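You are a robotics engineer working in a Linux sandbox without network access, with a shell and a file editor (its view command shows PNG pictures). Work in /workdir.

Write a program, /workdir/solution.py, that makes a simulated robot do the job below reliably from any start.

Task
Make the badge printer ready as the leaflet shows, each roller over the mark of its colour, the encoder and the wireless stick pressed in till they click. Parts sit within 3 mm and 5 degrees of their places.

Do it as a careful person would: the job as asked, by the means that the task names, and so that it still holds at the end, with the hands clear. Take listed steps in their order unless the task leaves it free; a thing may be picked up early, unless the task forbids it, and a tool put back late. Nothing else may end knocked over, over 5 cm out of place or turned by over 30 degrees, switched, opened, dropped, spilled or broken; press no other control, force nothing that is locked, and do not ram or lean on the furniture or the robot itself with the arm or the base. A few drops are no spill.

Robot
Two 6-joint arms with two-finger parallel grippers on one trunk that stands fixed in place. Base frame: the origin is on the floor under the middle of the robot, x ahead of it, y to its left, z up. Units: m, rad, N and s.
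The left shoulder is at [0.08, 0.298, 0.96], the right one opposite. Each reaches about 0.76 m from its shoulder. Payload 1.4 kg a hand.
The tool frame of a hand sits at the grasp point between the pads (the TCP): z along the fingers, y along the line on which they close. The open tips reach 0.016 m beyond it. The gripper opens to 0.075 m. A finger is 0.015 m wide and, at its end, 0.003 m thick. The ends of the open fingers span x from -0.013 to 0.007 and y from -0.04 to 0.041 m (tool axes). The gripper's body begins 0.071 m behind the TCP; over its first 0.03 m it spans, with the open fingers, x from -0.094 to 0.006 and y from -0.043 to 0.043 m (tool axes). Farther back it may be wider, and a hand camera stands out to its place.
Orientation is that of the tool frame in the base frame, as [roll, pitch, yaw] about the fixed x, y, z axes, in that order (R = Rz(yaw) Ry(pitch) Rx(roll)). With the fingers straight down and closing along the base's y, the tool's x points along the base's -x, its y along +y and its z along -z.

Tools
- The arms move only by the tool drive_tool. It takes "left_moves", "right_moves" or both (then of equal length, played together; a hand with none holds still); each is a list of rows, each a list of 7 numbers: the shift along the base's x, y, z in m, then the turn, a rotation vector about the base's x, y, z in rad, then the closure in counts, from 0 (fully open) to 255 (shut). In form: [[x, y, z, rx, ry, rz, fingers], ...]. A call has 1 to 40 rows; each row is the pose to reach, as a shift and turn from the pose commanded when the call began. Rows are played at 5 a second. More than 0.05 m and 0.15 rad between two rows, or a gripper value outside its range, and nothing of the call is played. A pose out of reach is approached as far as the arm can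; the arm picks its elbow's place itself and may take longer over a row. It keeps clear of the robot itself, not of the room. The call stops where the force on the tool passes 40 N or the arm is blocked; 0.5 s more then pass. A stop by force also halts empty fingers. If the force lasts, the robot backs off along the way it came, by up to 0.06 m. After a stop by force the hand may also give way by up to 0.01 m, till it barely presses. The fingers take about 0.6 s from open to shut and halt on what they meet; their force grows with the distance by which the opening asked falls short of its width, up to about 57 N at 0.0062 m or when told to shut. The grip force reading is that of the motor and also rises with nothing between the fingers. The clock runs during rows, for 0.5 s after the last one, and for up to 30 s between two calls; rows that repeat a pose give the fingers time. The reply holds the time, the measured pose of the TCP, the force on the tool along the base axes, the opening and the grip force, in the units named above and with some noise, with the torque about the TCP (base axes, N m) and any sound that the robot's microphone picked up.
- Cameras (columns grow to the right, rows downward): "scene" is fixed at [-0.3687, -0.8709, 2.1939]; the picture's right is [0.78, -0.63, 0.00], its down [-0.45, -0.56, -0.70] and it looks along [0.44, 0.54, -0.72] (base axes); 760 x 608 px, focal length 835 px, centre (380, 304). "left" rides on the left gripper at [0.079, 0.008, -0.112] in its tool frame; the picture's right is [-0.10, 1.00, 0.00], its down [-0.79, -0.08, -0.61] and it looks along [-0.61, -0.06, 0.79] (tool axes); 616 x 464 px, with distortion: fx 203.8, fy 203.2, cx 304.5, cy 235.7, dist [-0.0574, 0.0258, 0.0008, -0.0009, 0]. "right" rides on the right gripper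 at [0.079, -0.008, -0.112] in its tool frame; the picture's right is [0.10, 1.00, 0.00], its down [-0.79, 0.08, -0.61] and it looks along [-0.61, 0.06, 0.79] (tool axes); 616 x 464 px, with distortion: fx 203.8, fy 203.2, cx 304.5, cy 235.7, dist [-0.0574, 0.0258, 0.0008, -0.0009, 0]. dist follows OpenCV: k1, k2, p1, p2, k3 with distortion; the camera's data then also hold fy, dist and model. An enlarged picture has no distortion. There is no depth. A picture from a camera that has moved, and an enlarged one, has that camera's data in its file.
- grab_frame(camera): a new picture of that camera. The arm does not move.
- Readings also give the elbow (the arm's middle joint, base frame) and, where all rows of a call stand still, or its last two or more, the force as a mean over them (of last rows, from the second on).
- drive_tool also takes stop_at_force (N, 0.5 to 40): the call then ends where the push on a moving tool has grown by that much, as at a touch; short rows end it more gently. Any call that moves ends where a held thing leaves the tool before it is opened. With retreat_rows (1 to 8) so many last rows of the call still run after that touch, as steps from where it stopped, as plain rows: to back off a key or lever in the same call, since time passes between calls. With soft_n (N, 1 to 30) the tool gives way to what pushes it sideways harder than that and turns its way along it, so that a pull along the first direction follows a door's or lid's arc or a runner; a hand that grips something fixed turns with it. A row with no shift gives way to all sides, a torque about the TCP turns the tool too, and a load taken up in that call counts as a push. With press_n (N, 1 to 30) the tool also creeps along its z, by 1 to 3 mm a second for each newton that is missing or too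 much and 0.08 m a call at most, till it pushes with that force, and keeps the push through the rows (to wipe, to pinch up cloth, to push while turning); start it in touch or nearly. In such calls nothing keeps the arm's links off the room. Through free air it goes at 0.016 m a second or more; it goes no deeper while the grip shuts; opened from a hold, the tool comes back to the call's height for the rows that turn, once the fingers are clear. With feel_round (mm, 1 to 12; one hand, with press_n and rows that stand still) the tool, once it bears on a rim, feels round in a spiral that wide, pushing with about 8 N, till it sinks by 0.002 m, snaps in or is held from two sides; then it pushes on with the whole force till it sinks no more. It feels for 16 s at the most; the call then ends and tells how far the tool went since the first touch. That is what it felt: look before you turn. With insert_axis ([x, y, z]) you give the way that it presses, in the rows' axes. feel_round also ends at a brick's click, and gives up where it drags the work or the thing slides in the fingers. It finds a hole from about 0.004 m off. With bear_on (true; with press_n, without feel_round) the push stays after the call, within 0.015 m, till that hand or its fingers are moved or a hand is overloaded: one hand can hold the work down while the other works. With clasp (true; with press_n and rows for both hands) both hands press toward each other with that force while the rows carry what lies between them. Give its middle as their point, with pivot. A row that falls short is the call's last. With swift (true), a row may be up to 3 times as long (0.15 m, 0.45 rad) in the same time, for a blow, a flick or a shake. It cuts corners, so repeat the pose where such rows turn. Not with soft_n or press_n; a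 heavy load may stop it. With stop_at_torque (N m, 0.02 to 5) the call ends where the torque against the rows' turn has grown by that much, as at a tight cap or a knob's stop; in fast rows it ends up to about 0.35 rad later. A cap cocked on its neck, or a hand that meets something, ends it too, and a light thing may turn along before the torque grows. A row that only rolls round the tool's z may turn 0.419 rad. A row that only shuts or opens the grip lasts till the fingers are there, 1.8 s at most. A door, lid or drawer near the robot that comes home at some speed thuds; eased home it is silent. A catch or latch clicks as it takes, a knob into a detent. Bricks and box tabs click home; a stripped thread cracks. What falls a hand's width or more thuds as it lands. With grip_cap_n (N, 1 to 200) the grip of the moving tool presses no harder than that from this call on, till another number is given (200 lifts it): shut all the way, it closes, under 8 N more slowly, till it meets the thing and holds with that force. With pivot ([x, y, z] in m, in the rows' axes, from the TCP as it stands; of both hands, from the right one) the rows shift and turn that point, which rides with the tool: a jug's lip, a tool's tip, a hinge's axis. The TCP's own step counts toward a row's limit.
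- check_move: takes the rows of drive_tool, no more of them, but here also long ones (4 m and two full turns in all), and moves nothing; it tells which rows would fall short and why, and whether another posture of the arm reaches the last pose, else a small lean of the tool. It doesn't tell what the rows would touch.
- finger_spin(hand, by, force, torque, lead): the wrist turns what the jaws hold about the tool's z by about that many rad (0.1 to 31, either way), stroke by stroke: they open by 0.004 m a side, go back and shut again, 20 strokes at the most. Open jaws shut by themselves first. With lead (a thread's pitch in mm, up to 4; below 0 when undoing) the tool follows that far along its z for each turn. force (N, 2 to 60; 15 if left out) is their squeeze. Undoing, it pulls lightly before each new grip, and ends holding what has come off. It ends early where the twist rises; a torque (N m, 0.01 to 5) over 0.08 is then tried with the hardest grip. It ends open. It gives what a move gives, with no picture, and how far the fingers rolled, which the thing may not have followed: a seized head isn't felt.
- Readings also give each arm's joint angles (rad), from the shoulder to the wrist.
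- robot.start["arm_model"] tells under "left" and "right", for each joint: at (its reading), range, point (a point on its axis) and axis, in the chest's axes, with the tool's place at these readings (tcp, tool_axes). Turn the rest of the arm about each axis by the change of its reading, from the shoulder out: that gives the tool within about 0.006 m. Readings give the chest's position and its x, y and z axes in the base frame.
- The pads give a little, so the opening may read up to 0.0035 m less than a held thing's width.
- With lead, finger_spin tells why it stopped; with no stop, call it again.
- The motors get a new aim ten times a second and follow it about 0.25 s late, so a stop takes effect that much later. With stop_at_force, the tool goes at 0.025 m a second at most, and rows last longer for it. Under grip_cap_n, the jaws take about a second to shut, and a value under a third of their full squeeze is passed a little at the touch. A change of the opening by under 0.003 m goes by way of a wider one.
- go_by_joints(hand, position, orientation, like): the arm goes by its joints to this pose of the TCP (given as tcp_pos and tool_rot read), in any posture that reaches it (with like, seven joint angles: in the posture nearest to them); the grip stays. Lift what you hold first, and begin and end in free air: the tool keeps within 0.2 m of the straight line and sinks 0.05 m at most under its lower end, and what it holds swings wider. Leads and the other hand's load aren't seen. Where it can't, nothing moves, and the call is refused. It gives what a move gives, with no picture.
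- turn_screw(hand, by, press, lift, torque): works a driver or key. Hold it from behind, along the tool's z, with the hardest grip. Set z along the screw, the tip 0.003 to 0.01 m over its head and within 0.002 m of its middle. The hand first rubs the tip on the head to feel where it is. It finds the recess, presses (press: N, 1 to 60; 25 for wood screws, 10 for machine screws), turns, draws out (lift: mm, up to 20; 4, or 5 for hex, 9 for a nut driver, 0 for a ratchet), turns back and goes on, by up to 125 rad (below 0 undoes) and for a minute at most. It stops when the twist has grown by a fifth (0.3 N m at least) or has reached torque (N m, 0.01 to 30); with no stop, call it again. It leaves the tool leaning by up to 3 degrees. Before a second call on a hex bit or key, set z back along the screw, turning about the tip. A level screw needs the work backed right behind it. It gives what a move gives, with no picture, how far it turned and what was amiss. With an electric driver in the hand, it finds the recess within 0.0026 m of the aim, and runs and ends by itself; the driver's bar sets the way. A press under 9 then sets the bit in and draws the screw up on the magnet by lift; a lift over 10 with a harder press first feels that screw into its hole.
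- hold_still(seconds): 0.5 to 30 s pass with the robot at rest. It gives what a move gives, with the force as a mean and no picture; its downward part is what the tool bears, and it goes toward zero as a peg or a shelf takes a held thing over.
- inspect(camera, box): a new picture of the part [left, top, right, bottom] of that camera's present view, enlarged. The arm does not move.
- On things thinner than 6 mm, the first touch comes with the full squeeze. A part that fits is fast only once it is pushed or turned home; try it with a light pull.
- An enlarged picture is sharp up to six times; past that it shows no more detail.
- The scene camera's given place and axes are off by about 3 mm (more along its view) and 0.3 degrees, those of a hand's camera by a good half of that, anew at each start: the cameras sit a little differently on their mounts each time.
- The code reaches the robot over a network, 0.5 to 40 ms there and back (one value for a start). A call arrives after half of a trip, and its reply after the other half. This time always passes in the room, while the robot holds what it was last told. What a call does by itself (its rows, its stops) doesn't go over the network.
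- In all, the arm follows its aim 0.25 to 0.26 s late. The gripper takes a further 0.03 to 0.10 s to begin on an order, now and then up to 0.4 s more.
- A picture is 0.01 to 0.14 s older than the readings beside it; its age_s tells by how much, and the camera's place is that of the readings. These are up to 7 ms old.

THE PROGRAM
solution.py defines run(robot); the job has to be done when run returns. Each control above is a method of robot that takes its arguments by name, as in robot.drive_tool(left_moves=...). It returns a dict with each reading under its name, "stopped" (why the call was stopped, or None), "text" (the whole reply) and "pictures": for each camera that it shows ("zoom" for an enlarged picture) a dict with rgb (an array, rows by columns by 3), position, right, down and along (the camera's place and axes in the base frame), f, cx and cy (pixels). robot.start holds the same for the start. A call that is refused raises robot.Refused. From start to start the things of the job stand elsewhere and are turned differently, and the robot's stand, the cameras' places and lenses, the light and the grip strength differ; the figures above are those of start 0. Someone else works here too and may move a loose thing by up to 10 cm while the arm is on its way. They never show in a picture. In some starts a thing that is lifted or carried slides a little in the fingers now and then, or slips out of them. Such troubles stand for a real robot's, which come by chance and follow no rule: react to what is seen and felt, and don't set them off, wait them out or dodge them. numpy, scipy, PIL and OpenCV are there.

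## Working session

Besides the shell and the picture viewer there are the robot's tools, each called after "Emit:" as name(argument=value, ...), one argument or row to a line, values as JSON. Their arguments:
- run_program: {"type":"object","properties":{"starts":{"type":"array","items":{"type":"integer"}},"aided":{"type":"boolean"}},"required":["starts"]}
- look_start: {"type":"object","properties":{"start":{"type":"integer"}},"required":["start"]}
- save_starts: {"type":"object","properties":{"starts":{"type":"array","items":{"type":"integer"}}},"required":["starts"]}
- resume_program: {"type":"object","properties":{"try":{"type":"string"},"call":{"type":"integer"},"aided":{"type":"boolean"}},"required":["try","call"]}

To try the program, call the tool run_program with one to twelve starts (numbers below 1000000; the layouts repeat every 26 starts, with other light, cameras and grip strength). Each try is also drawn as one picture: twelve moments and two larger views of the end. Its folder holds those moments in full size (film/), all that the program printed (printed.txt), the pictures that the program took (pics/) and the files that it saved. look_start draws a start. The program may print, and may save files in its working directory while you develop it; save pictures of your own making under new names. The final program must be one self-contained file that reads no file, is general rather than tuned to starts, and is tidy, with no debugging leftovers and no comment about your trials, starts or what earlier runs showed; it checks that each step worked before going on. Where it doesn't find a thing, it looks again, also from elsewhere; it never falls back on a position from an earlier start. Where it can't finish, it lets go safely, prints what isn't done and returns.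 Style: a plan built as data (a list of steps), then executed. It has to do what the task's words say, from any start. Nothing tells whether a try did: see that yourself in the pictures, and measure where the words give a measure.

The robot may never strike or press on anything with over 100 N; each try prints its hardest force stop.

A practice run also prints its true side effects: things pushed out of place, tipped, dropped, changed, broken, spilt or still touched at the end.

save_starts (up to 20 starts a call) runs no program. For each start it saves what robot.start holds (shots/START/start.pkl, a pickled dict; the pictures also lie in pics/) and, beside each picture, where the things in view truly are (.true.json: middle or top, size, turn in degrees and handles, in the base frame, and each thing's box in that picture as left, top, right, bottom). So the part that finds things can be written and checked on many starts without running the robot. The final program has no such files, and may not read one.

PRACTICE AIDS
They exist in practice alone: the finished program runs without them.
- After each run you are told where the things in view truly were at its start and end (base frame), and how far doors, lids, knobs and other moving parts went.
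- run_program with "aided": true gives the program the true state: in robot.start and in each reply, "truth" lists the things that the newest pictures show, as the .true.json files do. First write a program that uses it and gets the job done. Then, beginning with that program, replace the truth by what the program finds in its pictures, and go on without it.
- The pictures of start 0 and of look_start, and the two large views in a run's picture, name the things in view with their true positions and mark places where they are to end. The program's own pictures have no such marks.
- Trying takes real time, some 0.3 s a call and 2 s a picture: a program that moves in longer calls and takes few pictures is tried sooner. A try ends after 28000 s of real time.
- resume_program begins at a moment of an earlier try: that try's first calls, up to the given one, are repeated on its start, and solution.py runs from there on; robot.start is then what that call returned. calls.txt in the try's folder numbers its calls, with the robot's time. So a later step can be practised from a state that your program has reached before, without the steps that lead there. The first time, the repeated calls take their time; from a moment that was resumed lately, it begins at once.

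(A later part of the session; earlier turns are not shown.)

Emit:
run_program(
  starts=[1],
  aided=true,
)

```text
start 1: the program ran to its end; ended at 580 s after 324 calls; force stops 0; side effects: none; picture: runs/011_start1/film.png
truly, at the start (base frame, m): feed roller middle [0.373, 0.345, 0.757], turned -104.0 degrees; cleaning roller middle [0.384, 0.391, 0.757], turned -104.0 degrees; ribbon cassette middle [0.368, 0.213, 0.754], turned -172.0 degrees; printer hood middle [0.542, 0.485, 0.78], turned -132.0 degrees; card hopper middle [0.667, -0.105, 0.766], turned 81.0 degrees; blank card stack middle [0.322, -0.008, 0.75], turned 152.0 degrees; card weight middle [0.46, -0.083, 0.75], turned -154.0 degrees; hopper lid middle [0.351, -0.165, 0.751], turned 72.0 degrees; card catcher middle [0.54, -0.28, 0.754], turned -19.0 degrees; card encoder middle [0.39, 0.524, 0.75], turned -82.0 degrees; wireless stick middle [0.385, 0.126, 0.769], turned -95.0 degrees; stick stand middle [0.385, 0.126, 0.749], turned -95.0 degrees; roller rest middle [0.378, 0.367, 0.752], turned -104.0 degrees; badge printer middle [0.53, 0.18, 0.79], turned -90.0 degrees
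truly, at the end (base frame, m): feed roller middle [0.373, 0.345, 0.757], turned -104.0 degrees; cleaning roller middle [0.529, 0.153, 0.815], turned -90.0 degrees; ribbon cassette middle [0.368, 0.213, 0.754], turned -172.0 degrees; printer hood middle [0.53, 0.18, 0.842], turned -90.0 degrees; card hopper middle [0.525, 0.048, 0.832], turned 90.0 degrees; blank card stack middle [0.514, 0.048, 0.831], turned 90.0 degrees; card weight middle [0.638, 0.068, 0.75], turned -92.0 degrees; hopper lid middle [0.697, 0.065, 0.755], turned 96.0 degrees; card catcher middle [0.54, -0.28, 0.754], turned -19.0 degrees; card encoder middle [0.53, 0.18, 0.812], turned -91.0 degrees; wireless stick middle [0.481, 0.31, 0.821], turned -90.0 degrees; badge printer middle [0.53, 0.18, 0.79], turned -90.0 degrees; roller rest middle [0.378, 0.368, 0.752], turned -104.0 degrees; stick stand middle [0.385, 0.126, 0.749], turned -94.0 degrees; printer leaflet middle [0.829, 0.19, 0.873], turned -90.0 degrees
 gap8.4 t559 REL[0.1 0.1 12.6 -1.1 0.3 0.2]
    pic87 wireless stick q0.54 n7 d[0.1 -0.1 -0.4 0.4 -0.2 0.2] sd[0.8 4.2 3.0 6.0 1.2 1.2] 0.0s
    pic87 printer q0.55 n224 d[0.2 0.5 -0.1 -0.0 -0.0 0.1] sd[0.4 0.6 0.4 0.2 0.2 0.1] 0.1s
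   !! None ["left joints allow a turn about the tool's z of: [0.524, -3.665]"]
  l p4c dq[-0.0 0.8 1.4 -2.3 0.0 -0.0] miss[0.0 -0.7 -0.1 0.6 -0.0 0.0] mm[-0.8 0.1 5.1] F[-1.3 -0.4 3.5] gap8.4 t561 REL[-0.6 -0.5 5.5 -0.8 -0.1 0.3]
   !! None ["left joints allow a turn about the tool's z of: [0.524, -3.665]"]
  l p4c dq[-0.0 0.5 0.8 -1.4 0.0 -0.0] miss[0.0 -0.5 -0.4 0.9 -0.0 0.0] mm[-0.3 0.0 5.7] F[-0.6 -0.5 3.5] gap8.4 t563 REL[-0.9 -0.5 3.7 -0.8 -0.1 0.3]
    pic88 wireless stick q0.57 n7 d[-0.1 -0.2 0.2 -1.0 0.1 0.2] sd[0.8 4.2 3.0 6.0 1.2 1.2] 0.0s
    pic88 printer q0.55 n212 d[0.1 -0.2 -0.4 -0.1 0.0 0.0] sd[0.4 0.5 0.4 0.1 0.1 0.1] 0.1s
   !! None ["left joints allow a turn about the tool's z of: [0.524, -3.665]"]
  l p8c dq[-0.0 0.1 0.2 -0.4 0.0 -0.0] miss[0.0 -0.1 -0.1 0.2 -0.0 0.0] mm[0.1 0.1 1.6] F[-0.6 -1.1 3.3] gap8.4 t566 REL[-0.8 -0.5 4.0 -1.7 -0.1 0.4]
   !! None ["left joints allow a turn about the tool's z of: [0.524, -3.665]", 'heard: snap']
  l p8c dq[-0.0 0.1 0.2 -0.4 0.0 -0.0] miss[0.0 -0.1 0.6 -0.6 -0.0 0.0] mm[-0.5 0.0 -2.0] F[0.2 -0.6 1.2] gap8.4 t569 REL[-1.3 -0.5 0.0 -1.7 -0.2 0.4]
   !! None ["left joints allow a turn about the tool's z of: [0.524, -3.665]"]
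  l p8c dq[-0.0 0.2 0.2 -0.4 -0.0 -0.0] miss[0.0 -0.1 -0.2 0.3 -0.0 0.0] mm[0.1 0.1 1.8] F[0.4 -1.3 3.3] gap8.4 t572 REL[-1.1 -0.4 -0.2 -1.7 -0.3 0.4]
   !! None ["left joints allow a turn about the tool's z of: [0.524, -3.665]"]
  l p8c dq[-0.0 0.2 0.2 -0.4 -0.0 -0.0] miss[0.0 -0.2 0.2 -0.0 -0.0 0.0] mm[-0.5 0.1 0.6] F[0.0 -0.3 3.0] gap8.4 t575 REL[-1.6 -0.3 -1.6 -1.6 -0.3 0.4]
    pic89 wireless stick q0.40 n3 d[-0.0 -0.0 0.1 0.1 0.2 0.1] sd[0.8 4.2 3.0 6.0 1.2 1.2] 0.0s
    pic89 printer q0.57 n213 d[-0.5 0.4 -1.3 -0.1 0.1 0.1] sd[0.5 0.5 0.8 0.1 0.2 0.1] 0.1s
   !! None ["left joints allow a turn about the tool's z of: [0.524, -3.665]"]
  fingers 18.0 -> 18.2
   !! None ["left joints allow a turn about the tool's z of: [0.524, -3.665]"]
  l p8 dq[0.0 -2.8 -5.9 8.7 0.0 0.0] miss[-0.0 0.4 -0.3 0.1 -0.0 -0.0] mm[0.6 -0.1 -1.4] F[1.6 0.3 -0.3] gap18.2 t580 
    pic90 printer q0.59 n255 d[-0.0 -0.4 0.3 -0.2 -0.1 -0.0] sd[0.7 0.6 0.6 0.2 0.2 0.2] 0.1s
    pic90 wireless stick q0.85 n12 d[-0.9 -0.4 -0.1 -0.7 -0.6 -0.1] sd[1.7 1.6 1.6 2.0 2.0 2.0] 0.0s
```

```bash
cd /workdir; grep -v "joints allow a turn[^,]*, [^,]*$" runs/011_start1/printed.txt | cut -c1-190 | sed -n 1,135p
```

```text
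layout 1
    pic1 75 q0.77 n67 d[0.7 3.5 -4.5 -0.1 -0.0 0.0] sd[2.4 2.4 2.4 0.1 0.1 0.1] 0.2s
    pic2 printer q0.69 n281 d[-1.2 -10.1 -2.7 -1.5 1.2 0.7] sd[27.1 26.8 21.6 2.4 3.3 3.0] 0.2s
    pic2 feed roller q0.77 n10 d[-3.2 -11.2 0.3 -0.1 0.1 1.0] sd[4.5 4.7 1.7 0.3 0.3 1.3] 0.0s
    pic2 cleaning roller q0.26 n3 d[-1.2 -3.8 -0.2 -0.0 -0.0 0.2] sd[3.9 3.8 1.8 0.3 0.3 1.2] 0.0s
    pic2 encoder q0.21 n2 d[0.5 -3.3 -0.4 -0.0 -0.0 -0.1] sd[4.7 3.7 2.2 0.3 0.3 1.2] 0.0s
    pic2 ribbon cassette q0.59 n80 d[11.2 -3.6 0.4 -0.3 -0.2 1.1] sd[3.8 3.8 1.3 0.3 0.3 1.2] 0.0s
    pic2 hood q0.28 n11 d[-2.7 0.2 -0.8 -0.1 -0.0 0.8] sd[4.2 3.5 1.7 0.3 0.3 1.1] 0.0s
    pic2 hopper q0.60 n23 d[-1.7 4.6 1.0 0.1 0.1 0.1] sd[4.5 4.5 1.4 0.3 0.3 1.1] 0.0s
    pic2 wireless stick q0.45 n2 d[0.2 -3.0 0.2 -0.0 0.0 0.0] sd[3.4 3.4 0.9 0.2 0.3 1.1] 0.0s
left errors [-0.0 2.5 0.9 -0.1 -0.0 0.1] [1.0 0.1 -1.2 -0.7 -0.1 3.4]
    pic3 75 q0.85 n75 d[-2.4 1.5 0.7 -0.0 0.0 -0.0] sd[2.4 2.4 2.4 0.1 0.1 0.1] 0.0s
    pic4 printer q0.62 n221 d[14.2 -1.3 8.1 1.3 -0.3 -0.7] sd[33.6 27.4 34.4 2.6 3.2 2.9] 0.1s
    pic4 hopper q0.54 n26 d[-1.6 -1.6 1.3 0.0 0.4 -0.5] sd[2.1 2.5 2.3 0.3 0.4 0.9] 0.0s
    pic4 card stack q0.11 n2 d[-1.4 0.5 -0.1 0.0 0.0 -0.2] sd[3.5 3.6 1.8 0.3 0.3 1.1] 0.0s
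    pic4 card weight q0.56 n13 d[-3.3 7.8 -0.3 0.0 -0.0 -0.8] sd[3.4 3.8 1.7 0.3 0.3 1.1] 0.0s
    pic4 hopper lid q0.30 n7 d[2.8 -1.3 -0.1 -0.0 0.0 -0.7] sd[3.7 3.4 2.1 0.3 0.3 1.1] 0.0s
    pic4 catcher q0.63 n25 d[2.9 4.9 -1.5 -0.0 -0.1 -1.3] sd[3.6 3.8 2.2 0.3 0.3 1.1] 0.0s
    pic4 wireless stick q0.18 n1 d[-4.3 2.3 0.3 -0.0 0.0 0.0] sd[3.4 3.3 1.3 0.2 0.3 1.0] 0.0s
right errors [0.1 1.1 2.0 -0.2 -0.1 0.1] [1.0 0.1 -0.3 1.6 0.5 0.1]
PLAN feed roller left cost0.6 w22 gaps 39 31 tilt5 q[  5  31 104  42   2  17] -> tilt5 q[-11  62  33  82  -1 -12] to [531.85 210.49 814.91] calls 2 0.0s
  r p28 dq[-80.3 -7.9 36.0 -21.8 -10.1 -28.9] miss[-0.0 -0.5 0.5 -0.2 -0.0 -0.1] mm[-0.8 0.9 0.2] F[-0.5 0.4 -0.1] gap74.9 t11 
  l p28 dq[-18.2 19.4 29.9 -33.3 -6.0 -4.0] miss[-0.0 0.7 0.3 0.0 -0.0 0.1] mm[-3.7 -0.3 -4.6] F[-0.4 0.1 -0.3] gap39.9 t14 
    pic5 feed roller q0.21 n10 d[0.5 1.0 -0.7 -0.1 0.0 -0.2] sd[3.3 2.6 2.2 0.5 0.4 1.0] 0.0s
TROUBLE it is not where it was
PLAN cleaning roller left cost0.4 w16 gaps 34 19 tilt10 q[ 13  31 104  38   5  25] -> tilt10 q[-17  58  41  74  -3 -18] to [530.6  158.5  814.83] calls 4 0.0s
  l p28 dq[8.4 -0.3 -0.6 -4.3 3.0 8.1] miss[0.2 -0.3 -0.1 0.3 -0.1 0.0] mm[-0.3 1.2 2.2] F[0.7 0.0 0.0] gap33.8 t16 
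    pic6 cleaning roller q0.77 n30 d[4.4 10.4 1.5 0.1 -0.1 -0.8] sd[4.6 4.2 2.2 0.4 0.4 1.1] 0.0s
  l p8 dq[0.9 6.8 0.8 -7.3 0.3 1.9] miss[-0.3 -0.1 0.2 -0.3 -0.2 -0.2] mm[0.3 -1.6 -0.3] F[0.2 -0.6 -0.2] gap33.8 t19 
    pic7 cleaning roller q0.66 n31 d[-0.3 0.7 1.0 -0.1 -0.0 -0.1] sd[0.9 0.8 1.3 0.4 0.4 0.3] 0.0s
    pic8 cleaning roller q0.65 n31 d[-0.2 0.0 0.3 -0.0 -0.0 -0.1] sd[0.5 0.2 0.7 0.4 0.3 0.2] 0.0s
  l p8 dq[0.5 3.1 0.9 -3.8 0.3 0.5] miss[0.0 0.0 -0.1 0.0 0.1 -0.1] mm[0.6 -0.0 0.3] F[-0.2 -0.4 -0.4] gap33.8 t21 
    pic9 cleaning roller q0.55 n26 d[-0.4 -0.0 0.1 -0.0 0.0 0.0] sd[0.5 0.4 0.7 0.4 0.3 0.2] 0.0s
  fingers 0.0 -> 14.8
  l p8 dq[-0.1 -4.9 -2.1 7.0 -0.0 -0.1] miss[0.1 -0.0 0.2 -0.0 0.0 0.1] mm[-1.2 -0.0 -0.6] F[0.7 0.4 -1.1] gap14.8 t26 
  l p28 dq[-31.4 30.9 -68.3 36.7 -7.8 -44.3] miss[0.0 -0.3 -0.5 0.3 0.2 1.1] mm[0.9 0.2 4.2] F[1.2 0.4 0.2] gap14.4 t32 REL[1.1 0.6 42.7 -0.1 -0.4 -1.1]
    pic10 cleaning roller q0.71 n20 d[-0.1 0.2 -0.1 0.0 -0.5 0.1] sd[3.0 0.6 3.0 1.2 6.0 1.2] 0.0s
    pic10 printer q0.66 n546 d[4.4 -0.4 3.8 0.1 -0.3 0.4] sd[3.0 3.5 2.5 0.5 0.4 0.4] 0.2s
  l p8 dq[-0.0 2.5 0.2 -2.0 -0.3 -1.4] miss[0.0 0.1 -0.4 -0.1 -0.1 -0.2] mm[1.9 -0.1 0.5] F[0.9 -0.4 -0.2] gap14.4 t35 REL[2.0 -0.0 17.6 0.0 -0.4 0.3]
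    pic11 cleaning roller q0.67 n18 d[0.2 0.0 -0.3 0.0 -0.3 -0.1] sd[3.0 0.6 3.0 1.2 6.0 1.2] 0.0s
    pic11 printer q0.67 n527 d[0.0 -0.9 1.1 -0.2 -0.1 -0.3] sd[0.6 0.6 0.8 0.2 0.2 0.2] 0.1s
  l p5 dq[0.0 0.0 0.0 0.5 0.4 0.3] miss[0.0 0.2 -0.3 0.1 0.1 -0.3] mm[0.6 -0.4 0.0] F[0.8 -0.4 0.0] gap14.4 t36 REL[0.6 -0.4 16.3 -0.2 -0.1 0.3]
  l p5 dq[0.0 0.0 0.0 0.0 0.0 0.4] miss[0.0 -0.0 0.4 -0.2 0.0 -0.4] mm[-0.4 0.1 -1.2] F[1.4 -0.9 0.3] gap14.4 t38 REL[0.2 -0.0 15.1 -0.2 -0.1 0.3]
  l p5 dq[0.0 0.0 0.0 0.0 0.0 0.2] miss[0.0 0.0 -0.0 0.0 0.0 -0.1] mm[-0.0 0.0 0.1] F[2.7 0.4 -0.2] gap14.4 t40 REL[0.2 0.1 15.2 -0.2 -0.0 0.2]
    pic12 cleaning roller q0.73 n20 d[-0.1 -0.1 0.1 0.0 0.1 0.1] sd[3.0 0.6 3.0 1.2 6.0 1.2] 0.0s
    pic12 printer q0.67 n521 d[0.1 0.7 -0.8 0.1 0.0 0.2] sd[0.7 0.6 0.8 0.2 0.2 0.1] 0.2s
  l p4c dq[0.0 0.2 2.4 -2.6 0.0 0.0] miss[-0.0 -0.2 -0.0 0.1 -0.0 0.1] mm[-0.1 0.1 1.6] F[1.3 0.3 -0.4] gap14.4 t42 REL[-0.1 -0.4 5.8 -0.2 -0.1 0.1]
  l p4c dq[0.0 0.2 1.3 -1.6 0.0 0.0] miss[-0.0 -0.2 0.1 0.4 -0.0 0.0] mm[-1.3 0.4 1.8] F[-0.9 -0.6 1.4] gap14.4 t44 REL[-1.4 -0.1 -0.1 -0.2 0.1 0.1]
    pic13 cleaning roller q0.64 n13 d[0.3 0.0 -0.3 0.0 -0.5 0.1] sd[3.0 0.6 3.0 1.2 6.0 1.2] 0.0s
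    pic13 printer q0.64 n480 d[0.0 0.0 -0.3 -0.0 0.0 -0.0] sd[0.5 0.5 0.5 0.1 0.1 0.1] 0.2s
  fingers 19.0 -> 18.6
  l p8 dq[-0.0 0.2 -10.6 10.4 -0.0 -0.0] miss[0.0 0.9 0.0 -0.0 0.0 0.0] mm[-1.5 0.5 -7.4] F[-0.7 0.6 -0.9] gap18.6 t50 
    pic14 printer q0.66 n554 d[1.5 0.3 1.7 -0.0 -0.2 0.0] sd[0.9 0.7 0.9 0.2 0.2 0.2] 0.2s
    pic14 cleaning roller q0.84 n24 d[0.7 -0.2 0.6 -0.1 -0.6 -0.1] sd[1.9 1.9 1.5 2.0 2.0 2.0] 0.0s
PLAN encoder left cost0.0 w30 gaps 48 39 tilt0 q[ 39  46  77  59   0 -61] -> tilt0 q[  -9   55   45   82    0 -100] to [530.8  183.71 801.79] calls 18 0.0s
  l p28 dq[55.1 -21.5 49.0 -19.4 1.9 -44.1] miss[0.3 -0.6 -0.1 0.1 -0.1 0.7] mm[-0.9 3.0 4.1] F[0.2 -0.7 -0.2] gap47.5 t56 
    pic15 encoder q0.77 n34 d[2.9 4.7 0.0 0.3 0.0 -0.6] sd[3.9 3.6 1.6 0.4 0.3 1.1] 0.0s
  l p8 dq[-0.2 5.5 1.5 -6.5 0.0 0.0] miss[-0.0 -0.1 0.4 -0.4 -0.0 0.0] mm[-0.6 -0.5 -1.1] F[-0.5 0.0 -0.2] gap47.5 t59 
    pic16 encoder q0.74 n42 d[-1.7 3.6 -0.1 0.1 0.0 0.3] sd[0.8 1.2 0.9 0.3 0.3 0.5] 0.0s
  l p5 dq[0.8 0.0 0.0 0.0 0.5 -0.2] miss[-0.1 0.0 0.0 0.0 -0.1 0.0] mm[0.2 -0.7 -0.0] F[-0.1 0.0 -0.1] gap47.5 t60 
    pic17 encoder q0.73 n42 d[0.1 -1.3 -0.2 0.1 0.1 -0.4] sd[0.7 1.1 0.5 0.3 0.3 0.4] 0.0s
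  l p8 dq[-0.4 1.9 0.5 -2.4 -0.6 0.5] miss[0.1 -0.0 -0.4 0.4 0.2 -0.4] mm[1.0 1.0 1.9] F[0.6 -0.4 0.5] gap47.5 t62 
    pic18 encoder q0.75 n45 d[-0.4 1.4 0.0 0.1 0.0 0.2] sd[0.7 1.2 0.4 0.2 0.3 0.3] 0.0s
  l p5 dq[0.0 0.2 0.0 0.0 -0.3 0.3] miss[-0.1 -0.2 0.0 0.0 -0.1 -0.3] mm[1.0 0.3 1.5] F[0.5 -0.3 0.8] gap47.5 t64 
  l p5 dq[0.0 0.2 0.0 0.0 0.0 0.4] miss[0.0 0.2 0.0 0.0 -0.1 0.0] mm[-0.6 -0.2 -1.2] F[-0.2 -0.2 0.0] gap47.5 t65 
  fingers 0.0 -> 29.3
  l p8 dq[-0.0 -3.9 -1.9 5.8 0.0 -0.0] miss[0.0 0.8 0.1 -0.2 -0.0 0.0] mm[-1.6 -1.1 -5.5] F[0.5 1.2 0.5] gap29.3 t70 
  l p28 dq[-47.7 8.8 -31.5 21.9 0.4 -39.5] miss[-0.3 -0.4 0.7 -0.3 0.2 -0.0] mm[-1.7 -2.7 0.5] F[-2.0 0.1 -0.9] gap29.3 t76 REL[-2.6 -0.5 32.4 -0.1 0.0 0.0]
    pic19 encoder q0.84 n30 d[-0.2 0.1 1.9 1.1 -0.1 0.3] sd[0.7 3.5 3.0 6.0 1.2 1.2] 0.0s
    pic19 printer q0.56 n374 d[-0.9 1.4 -0.5 0.0 0.7 0.3] sd[1.4 1.4 1.2 0.3 0.3 0.3] 0.2s
  l p8 dq[0.7 2.6 0.8 -2.8 1.0 0.7] miss[-0.1 -0.3 -0.0 -0.0 -0.4 -0.1] mm[1.2 0.3 2.4] F[-1.6 0.9 0.2] gap29.3 t78 REL[1.3 0.7 13.4 0.4 -0.4 0.1]
    pic20 encoder q0.90 n30 d[-0.0 -0.1 0.2 0.0 -0.0 0.1] sd[0.7 3.4 3.0 6.0 1.2 1.2] 0.0s
    pic20 printer q0.57 n333 d[-0.1 -3.4 2.0 -0.1 -0.1 -0.2] sd[0.6 1.5 0.7 0.1 0.2 0.2] 0.2s
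  l p5 dq[0.0 0.2 0.0 0.0 1.1 0.6] miss[0.0 0.1 0.1 -0.1 0.0 0.1] mm[-0.4 -0.1 -1.4] F[0.9 -0.2 0.1] gap29.3 t80 REL[-0.5 -0.0 9.5 -0.7 0.2 -0.3]
  l p5 dq[0.0 0.0 0.0 0.0 0.0 -0.5] miss[0.0 0.1 -0.1 0.1 0.0 0.2] mm[-0.4 0.0 -0.3] F[-2.6 0.5 -1.0] gap29.3 t82 REL[-0.5 -0.0 9.2 -0.7 0.3 0.0]
  l p5 dq[0.0 -0.2 0.0 0.0 0.0 0.0] miss[0.0 0.2 0.1 -0.1 0.0 -0.0] mm[-0.4 0.0 -2.1] F[2.3 0.5 0.0] gap29.3 t83 REL[-0.5 -0.1 8.8 -0.7 0.2 0.0]
  l p5 dq[0.0 -0.2 0.0 0.0 0.0 0.2] miss[0.0 0.2 0.0 -0.1 0.0 -0.1] mm[-0.2 0.2 -2.1] F[1.0 0.7 0.2] gap29.3 t85 REL[-0.3 0.0 8.7 -0.7 0.2 0.0]
  l p5 dq[0.0 -0.2 0.0 0.0 0.0 0.4] miss[0.0 0.2 -0.1 0.1 0.0 -0.0] mm[-0.3 0.1 -1.4] F[0.7 -0.4 -0.9] gap29.3 t86 REL[-0.3 0.1 9.2 -0.7 0.2 -0.3]
    pic21 encoder q0.86 n28 d[0.0 0.1 -0.2 -0.1 0.0 -0.1] sd[0.7 3.4 3.0 6.0 1.2 1.2] 0.0s
    pic21 printer q0.57 n324 d[-0.1 0.1 -0.7 -0.0 0.0 0.0] sd[0.7 0.4 0.7 0.1 0.2 0.2] 0.2s
  l p4c dq[-0.0 0.6 1.6 -2.2 0.0 -0.0] miss[0.0 -0.6 -0.5 0.8 -0.0 0.0] mm[0.4 -0.1 7.1] F[-2.1 0.0 0.4] gap29.3 t89 REL[0.3 -0.0 5.1 -0.9 -0.1 -0.4]
    pic22 encoder q0.68 n22 d[0.0 -0.2 0.0 -0.4 0.1 0.1] sd[0.7 3.4 3.0 6.0 1.2 1.2] 0.0s
    pic22 printer q0.57 n310 d[0.3 -0.1 0.5 -0.0 -0.1 -0.0] sd[0.5 0.3 0.4 0.1 0.1 0.1] 0.2s
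   !! None ["left joints allow a turn about the tool's z of: [1.047, -0.175]", 'heard: snap']
  l p8c dq[-0.0 0.1 0.3 -0.4 0.0 -0.0] miss[0.0 0.4 -0.1 0.0 -0.0 0.0] mm[-0.4 0.1 -2.6] F[0.3 -0.6 0.2] gap29.3 t92 REL[-0.4 -0.1 0.1 -1.3 0.3 -0.3]
  l p8c dq[-0.0 0.1 0.3 -0.4 0.0 -0.0] miss[0.0 -0.1 -0.3 0.3 -0.0 -0.0] mm[0.1 -0.0 1.7] F[-3.3 0.2 1.4] gap29.3 t95 REL[-0.3 -0.1 -0.2 -1.3 0.3 -0.3]
  l p8c dq[-0.0 0.1 0.3 -0.4 0.0 -0.0] miss[0.0 -0.1 -0.2 0.4 -0.0 0.0] mm[-0.2 0.0 1.8] F[0.7 -0.4 2.2] gap29.3 t98 REL[-0.5 -0.1 -0.4 -1.2 0.3 -0.3]
  l p8c dq[-0.0 0.1 0.3 -0.4 0.0 -0.0] miss[0.0 -0.1 -0.2 0.3 -0.0 0.0] mm[-0.0 0.0 1.5] F[-1.0 -1.6 1.3] gap29.3 t102 REL[-0.6 -0.1 -0.9 -1.2 0.3 -0.3]
    pic23 encoder q0.88 n20 d[-0.1 0.4 -0.2 0.4 0.2 -0.1] sd[0.7 3.4 3.0 6.0 1.2 1.2] 0.0s
    pic23 printer q0.57 n285 d[-0.3 -0.4 -0.3 0.0 -0.1 -0.1] sd[0.4 0.9 0.5 0.1 0.1 0.2] 0.2s
  fingers 39.0 -> 39.1
  l p8 dq[0.0 -1.4 -7.7 9.1 -0.0 0.0] miss[-0.0 0.0 0.1 0.0 0.0 -0.0] mm[-0.5 0.1 -0.7] F[-3.6 0.5 -1.0] gap39.1 t106 
    pic24 printer q0.57 n372 d[-0.7 -0.4 -0.9 0.0 0.2 -0.0] sd[0.7 0.6 0.6 0.2 0.2 0.2] 0.2s
    pic24 encoder q0.95 n23 d[-0.5 -0.5 -0.5 0.2 0.2 -0.6] sd[1.8 1.8 1.5 2.0 2.0 2.0] 0.0s
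PLAN ribbon cassette left cost0.2 w58 gaps 75 67 tilt5 q[-14  40  89  57   2 -25] -> tilt5 q[ -7  54  42  86   5 -98] to [530.89 183.76 828.86] calls 40 0.0s
  l p28 dq[-5.4 -21.9 48.5 -22.4 -0.0 74.2] miss[0.1 -0.2 0.1 -0.0 0.0 -0.8] mm[0.7 0.0 1.2] F[0.9 -0.9 0.5] gap74.9 t112 
    pic25 ribbon cassette q0.23 n73 d[0.8 6.6 0.3 0.0 0.2 -0.5] sd[1.6 2.0 1.1 0.3 0.3 0.4] 0.1s
TROUBLE it is not where it was
PLAN hood left cost0.4 w56 gaps 74 65 tilt25 q[24 58 40 73 23 62] -> tilt25 q[-15  38  64  56  -5 -15] to [530.87 183.81 801.86] calls 41 0.0s
  l p28 dq[37.2 25.3 -58.2 17.5 20.7 86.8] miss[-0.0 -0.7 -0.1 0.2 -0.1 0.3] mm[0.5 0.6 6.1] F[-3.7 -1.4 -0.9] gap74.9 t118 
    pic26 hood q0.82 n109 d[1.0 5.0 -0.9 0.3 0.2 -1.1] sd[3.6 3.5 1.2 0.3 0.3 1.1] 0.0s
  l p8 dq[-0.0 2.3 6.2 -7.6 0.0 0.9] miss[0.1 -0.1 -0.2 0.1 0.0 -0.0] mm[0.3 0.9 1.6] F[1.6 0.0 0.0] gap74.9 t121 
    pic27 hood q0.80 n109 d[-0.6 0.2 1.6 0.3 -0.1 -0.1] sd[0.6 0.6 0.9 0.2 0.2 0.2] 0.0s
    pic28 hood q0.81 n111 d[-0.1 0.0 0.1 0.1 -0.0 -0.0] sd[0.2 0.2 0.3 0.2 0.1 0.1] 0.0s
  l p8 dq[0.0 -0.1 5.5 -5.6 0.0 0.1] miss[0.0 0.1 -0.2 -0.1 -0.0 0.1] mm[1.2 0.9 0.5] F[0.9 0.4 0.1] gap74.9 t124 
    pic29 hood q0.79 n102 d[-0.3 0.1 0.3 0.0 -0.1 0.0] sd[0.5 0.5 0.4 0.2 0.1 0.2] 0.0s
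  l p5 dq[0.0 0.0 0.0 0.4 0.0 0.0] miss[0.1 0.2 -0.3 0.3 0.1 0.1] mm[-0.3 0.2 -0.4] F[-2.1 -1.6 -0.2] gap74.9 t125 
  fingers 0.0 -> 55.9
  l p8 dq[-0.0 -0.8 -6.4 7.2 -0.0 -0.0] miss[0.1 0.9 0.2 0.0 0.0 0.1] mm[-2.5 -0.6 -8.5] F[-0.2 -0.1 -1.3] gap55.9 t130 
  l p28 dq[-38.9 -23.1 20.1 -11.8 -28.5 -77.6] miss[-0.0 -0.0 0.0 0.6 0.1 0.5] mm[-2.6 0.5 -0.8] F[0.4 -0.4 -0.7] gap55.9 t137 REL[-3.7 1.5 62.8 0.5 0.6 -0.6]
    pic30 hood q0.57 n48 d[0.4 0.5 -0.1 0.4 -0.7 0.1] sd[8.1 1.6 3.0 1.2 6.0 1.2] 0.0s
    pic30 printer q0.67 n325 d[3.2 3.5 1.4 0.2 -0.4 0.4] sd[2.0 1.7 1.3 0.3 0.3 0.3] 0.2s
  l p8 dq[0.5 0.8 3.1 -4.3 0.4 -0.5] miss[0.0 0.4 -0.2 0.5 0.4 0.4] mm[-1.6 -0.3 -2.9] F[3.0 1.1 0.1] gap55.9 t140 REL[-2.6 -0.2 39.2 -0.0 0.8 -0.5]
    pic31 hood q0.56 n48 d[0.1 -0.1 0.2 -0.1 -0.1 -0.1] sd[8.1 1.6 3.0 1.2 6.0 1.2] 0.0s
    pic31 printer q0.65 n335 d[0.2 -3.1 1.9 0.1 -0.2 -0.4] sd[0.6 1.6 0.8 0.2 0.2 0.2] 0.1s
  l p5 dq[0.0 -0.5 0.0 -0.3 0.4 -0.4] miss[0.1 -0.1 0.0 -0.0 0.2 0.0] mm[0.2 -0.2 1.0] F[1.0 0.5 -0.6] gap55.9 t141 REL[0.4 -0.3 43.1 -1.0 0.1 -0.0]
  l p5 dq[0.0 0.2 0.0 0.0 0.0 0.1] miss[0.1 0.1 0.0 0.0 0.0 -0.0] mm[0.1 0.7 -1.1] F[1.5 0.5 -0.7] gap55.9 t143 REL[-0.1 0.6 40.6 -0.9 0.3 -0.0]
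  l p5 dq[0.0 0.0 0.0 0.0 0.0 -0.2] miss[0.0 0.0 0.0 0.0 0.0 0.2] mm[0.0 0.2 -0.1] F[1.8 -0.8 -1.3] gap55.9 t144 REL[-0.1 0.6 40.6 -0.9 0.4 -0.0]
  l p5 dq[0.0 0.0 0.0 0.0 0.0 -0.2] miss[0.0 0.0 0.0 0.0 0.0 -0.1] mm[-0.0 -0.1 0.0] F[0.4 0.2 -1.2] gap55.9 t146 REL[-0.1 0.2 40.6 -1.1 0.4 0.3]
  l p5 dq[0.0 0.0 0.0 0.0 0.0 0.1] miss[0.0 0.0 0.0 0.0 0.0 -0.0] mm[-0.1 -0.0 -0.0] F[1.9 -0.6 -0.6] gap55.9 t147 REL[-0.2 0.3 40.5 -1.0 0.4 0.2]
    pic32 hood q0.54 n46 d[0.2 -0.1 -0.3 -0.2 -0.6 0.2] sd[8.1 1.6 3.0 1.2 6.0 1.2] 0.0s
    pic32 printer q0.64 n334 d[0.2 0.0 -0.1 -0.0 -0.0 0.1] sd[0.7 0.5 1.0 0.1 0.2 0.2] 0.1s
  l p5 dq[0.0 0.0 0.0 0.0 0.0 0.2] miss[0.0 0.0 -0.0 0.1 0.0 -0.2] mm[-0.1 -0.1 -0.0] F[2.6 -0.1 -2.0] gap55.9 t149 REL[-0.3 0.2 40.4 -1.2 -0.2 0.3]
  l p5 dq[0.0 -0.2 0.0 0.0 0.0 0.2] miss[0.0 0.2 0.0 -0.0 0.0 0.1] mm[-0.1 0.1 -1.5] F[-0.3 -0.5 -2.1] gap55.9 t151 REL[-0.3 0.6 40.3 -1.1 -0.2 0.0]
  l p5 dq[0.0 -0.2 0.0 0.0 0.0 0.0] miss[0.0 0.0 0.2 -0.1 0.0 0.0] mm[-0.1 0.0 -0.9] F[2.6 -0.6 -0.7] gap55.9 t152 REL[-0.1 0.6 40.9 -1.1 -0.3 0.0]
  l p5 dq[0.0 0.0 0.0 0.0 0.0 -0.1] miss[0.0 -0.0 0.1 -0.0 -0.0 0.0] mm[-0.1 0.2 -0.1] F[1.9 -0.1 -1.0] gap55.9 t154 REL[-0.2 0.6 40.8 -1.1 -0.3 0.1]
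  l p5 dq[0.0 0.0 0.0 0.0 0.0 -0.1] miss[0.0 0.0 0.0 0.0 0.0 0.1] mm[0.0 0.1 -0.0] F[1.1 -0.7 -0.6] gap55.9 t155 REL[-0.2 0.6 40.8 -1.1 -0.3 0.2]
    pic33 hood q0.53 n45 d[0.2 0.1 -0.1 0.1 -0.3 -0.1] sd[8.1 1.6 3.0 1.2 6.0 1.2] 0.0s
    pic33 printer q0.64 n334 d[-0.6 0.5 -1.4 0.1 0.1 0.0] sd[0.6 0.7 0.6 0.1 0.2 0.1] 0.1s
  l p5 dq[0.0 0.0 0.0 0.0 0.0 -0.0] miss[0.0 0.0 0.0 0.0 0.0 0.0] mm[0.0 0.0 -0.0] F[1.0 -0.5 -0.8] gap55.9 t157 REL[0.3 0.3 42.0 -1.2 -0.7 0.0]
  l p5 dq[0.0 0.0 0.0 0.0 0.0 -0.0] miss[0.0 0.0 0.0 0.0 0.0 -0.0] mm[-0.0 0.0 -0.0] F[1.9 -0.3 -0.5] gap55.9 t158 REL[0.3 0.2 42.0 -1.2 -0.7 0.0]
  l p5 dq[0.0 0.0 0.0 0.0 0.0 0.0] miss[0.0 0.0 -0.0 0.0 0.0 -0.0] mm[-0.1 0.0 0.1] F[1.7 -0.6 -0.4] gap55.9 t160 REL[0.1 0.2 42.0 -1.2 -0.7 0.1]
  l p5 dq[0.0 0.0 0.0 0.0 0.0 0.0] miss[0.0 0.0 0.0 0.0 -0.0 -0.0] mm[0.0 -0.0 0.0] F[1.8 -0.5 -0.4] gap55.9 t161 REL[0.1 0.2 42.0 -1.2 -0.7 0.1]
  l p5 dq[0.0 0.0 0.0 0.0 0.0 0.0] miss[0.0 0.0 0.0 0.0 -0.0 -0.0] mm[-0.0 -0.0 -0.0] F[2.0 -0.5 -0.8] gap55.9 t163 REL[0.1 0.2 42.0 -1.2 -0.7 0.1]
    pic34 hood q0.59 n50 d[-0.4 0.1 0.2 0.1 1.0 -0.1] sd[8.1 1.6 3.0 1.2 6.0 1.2] 0.0s
```

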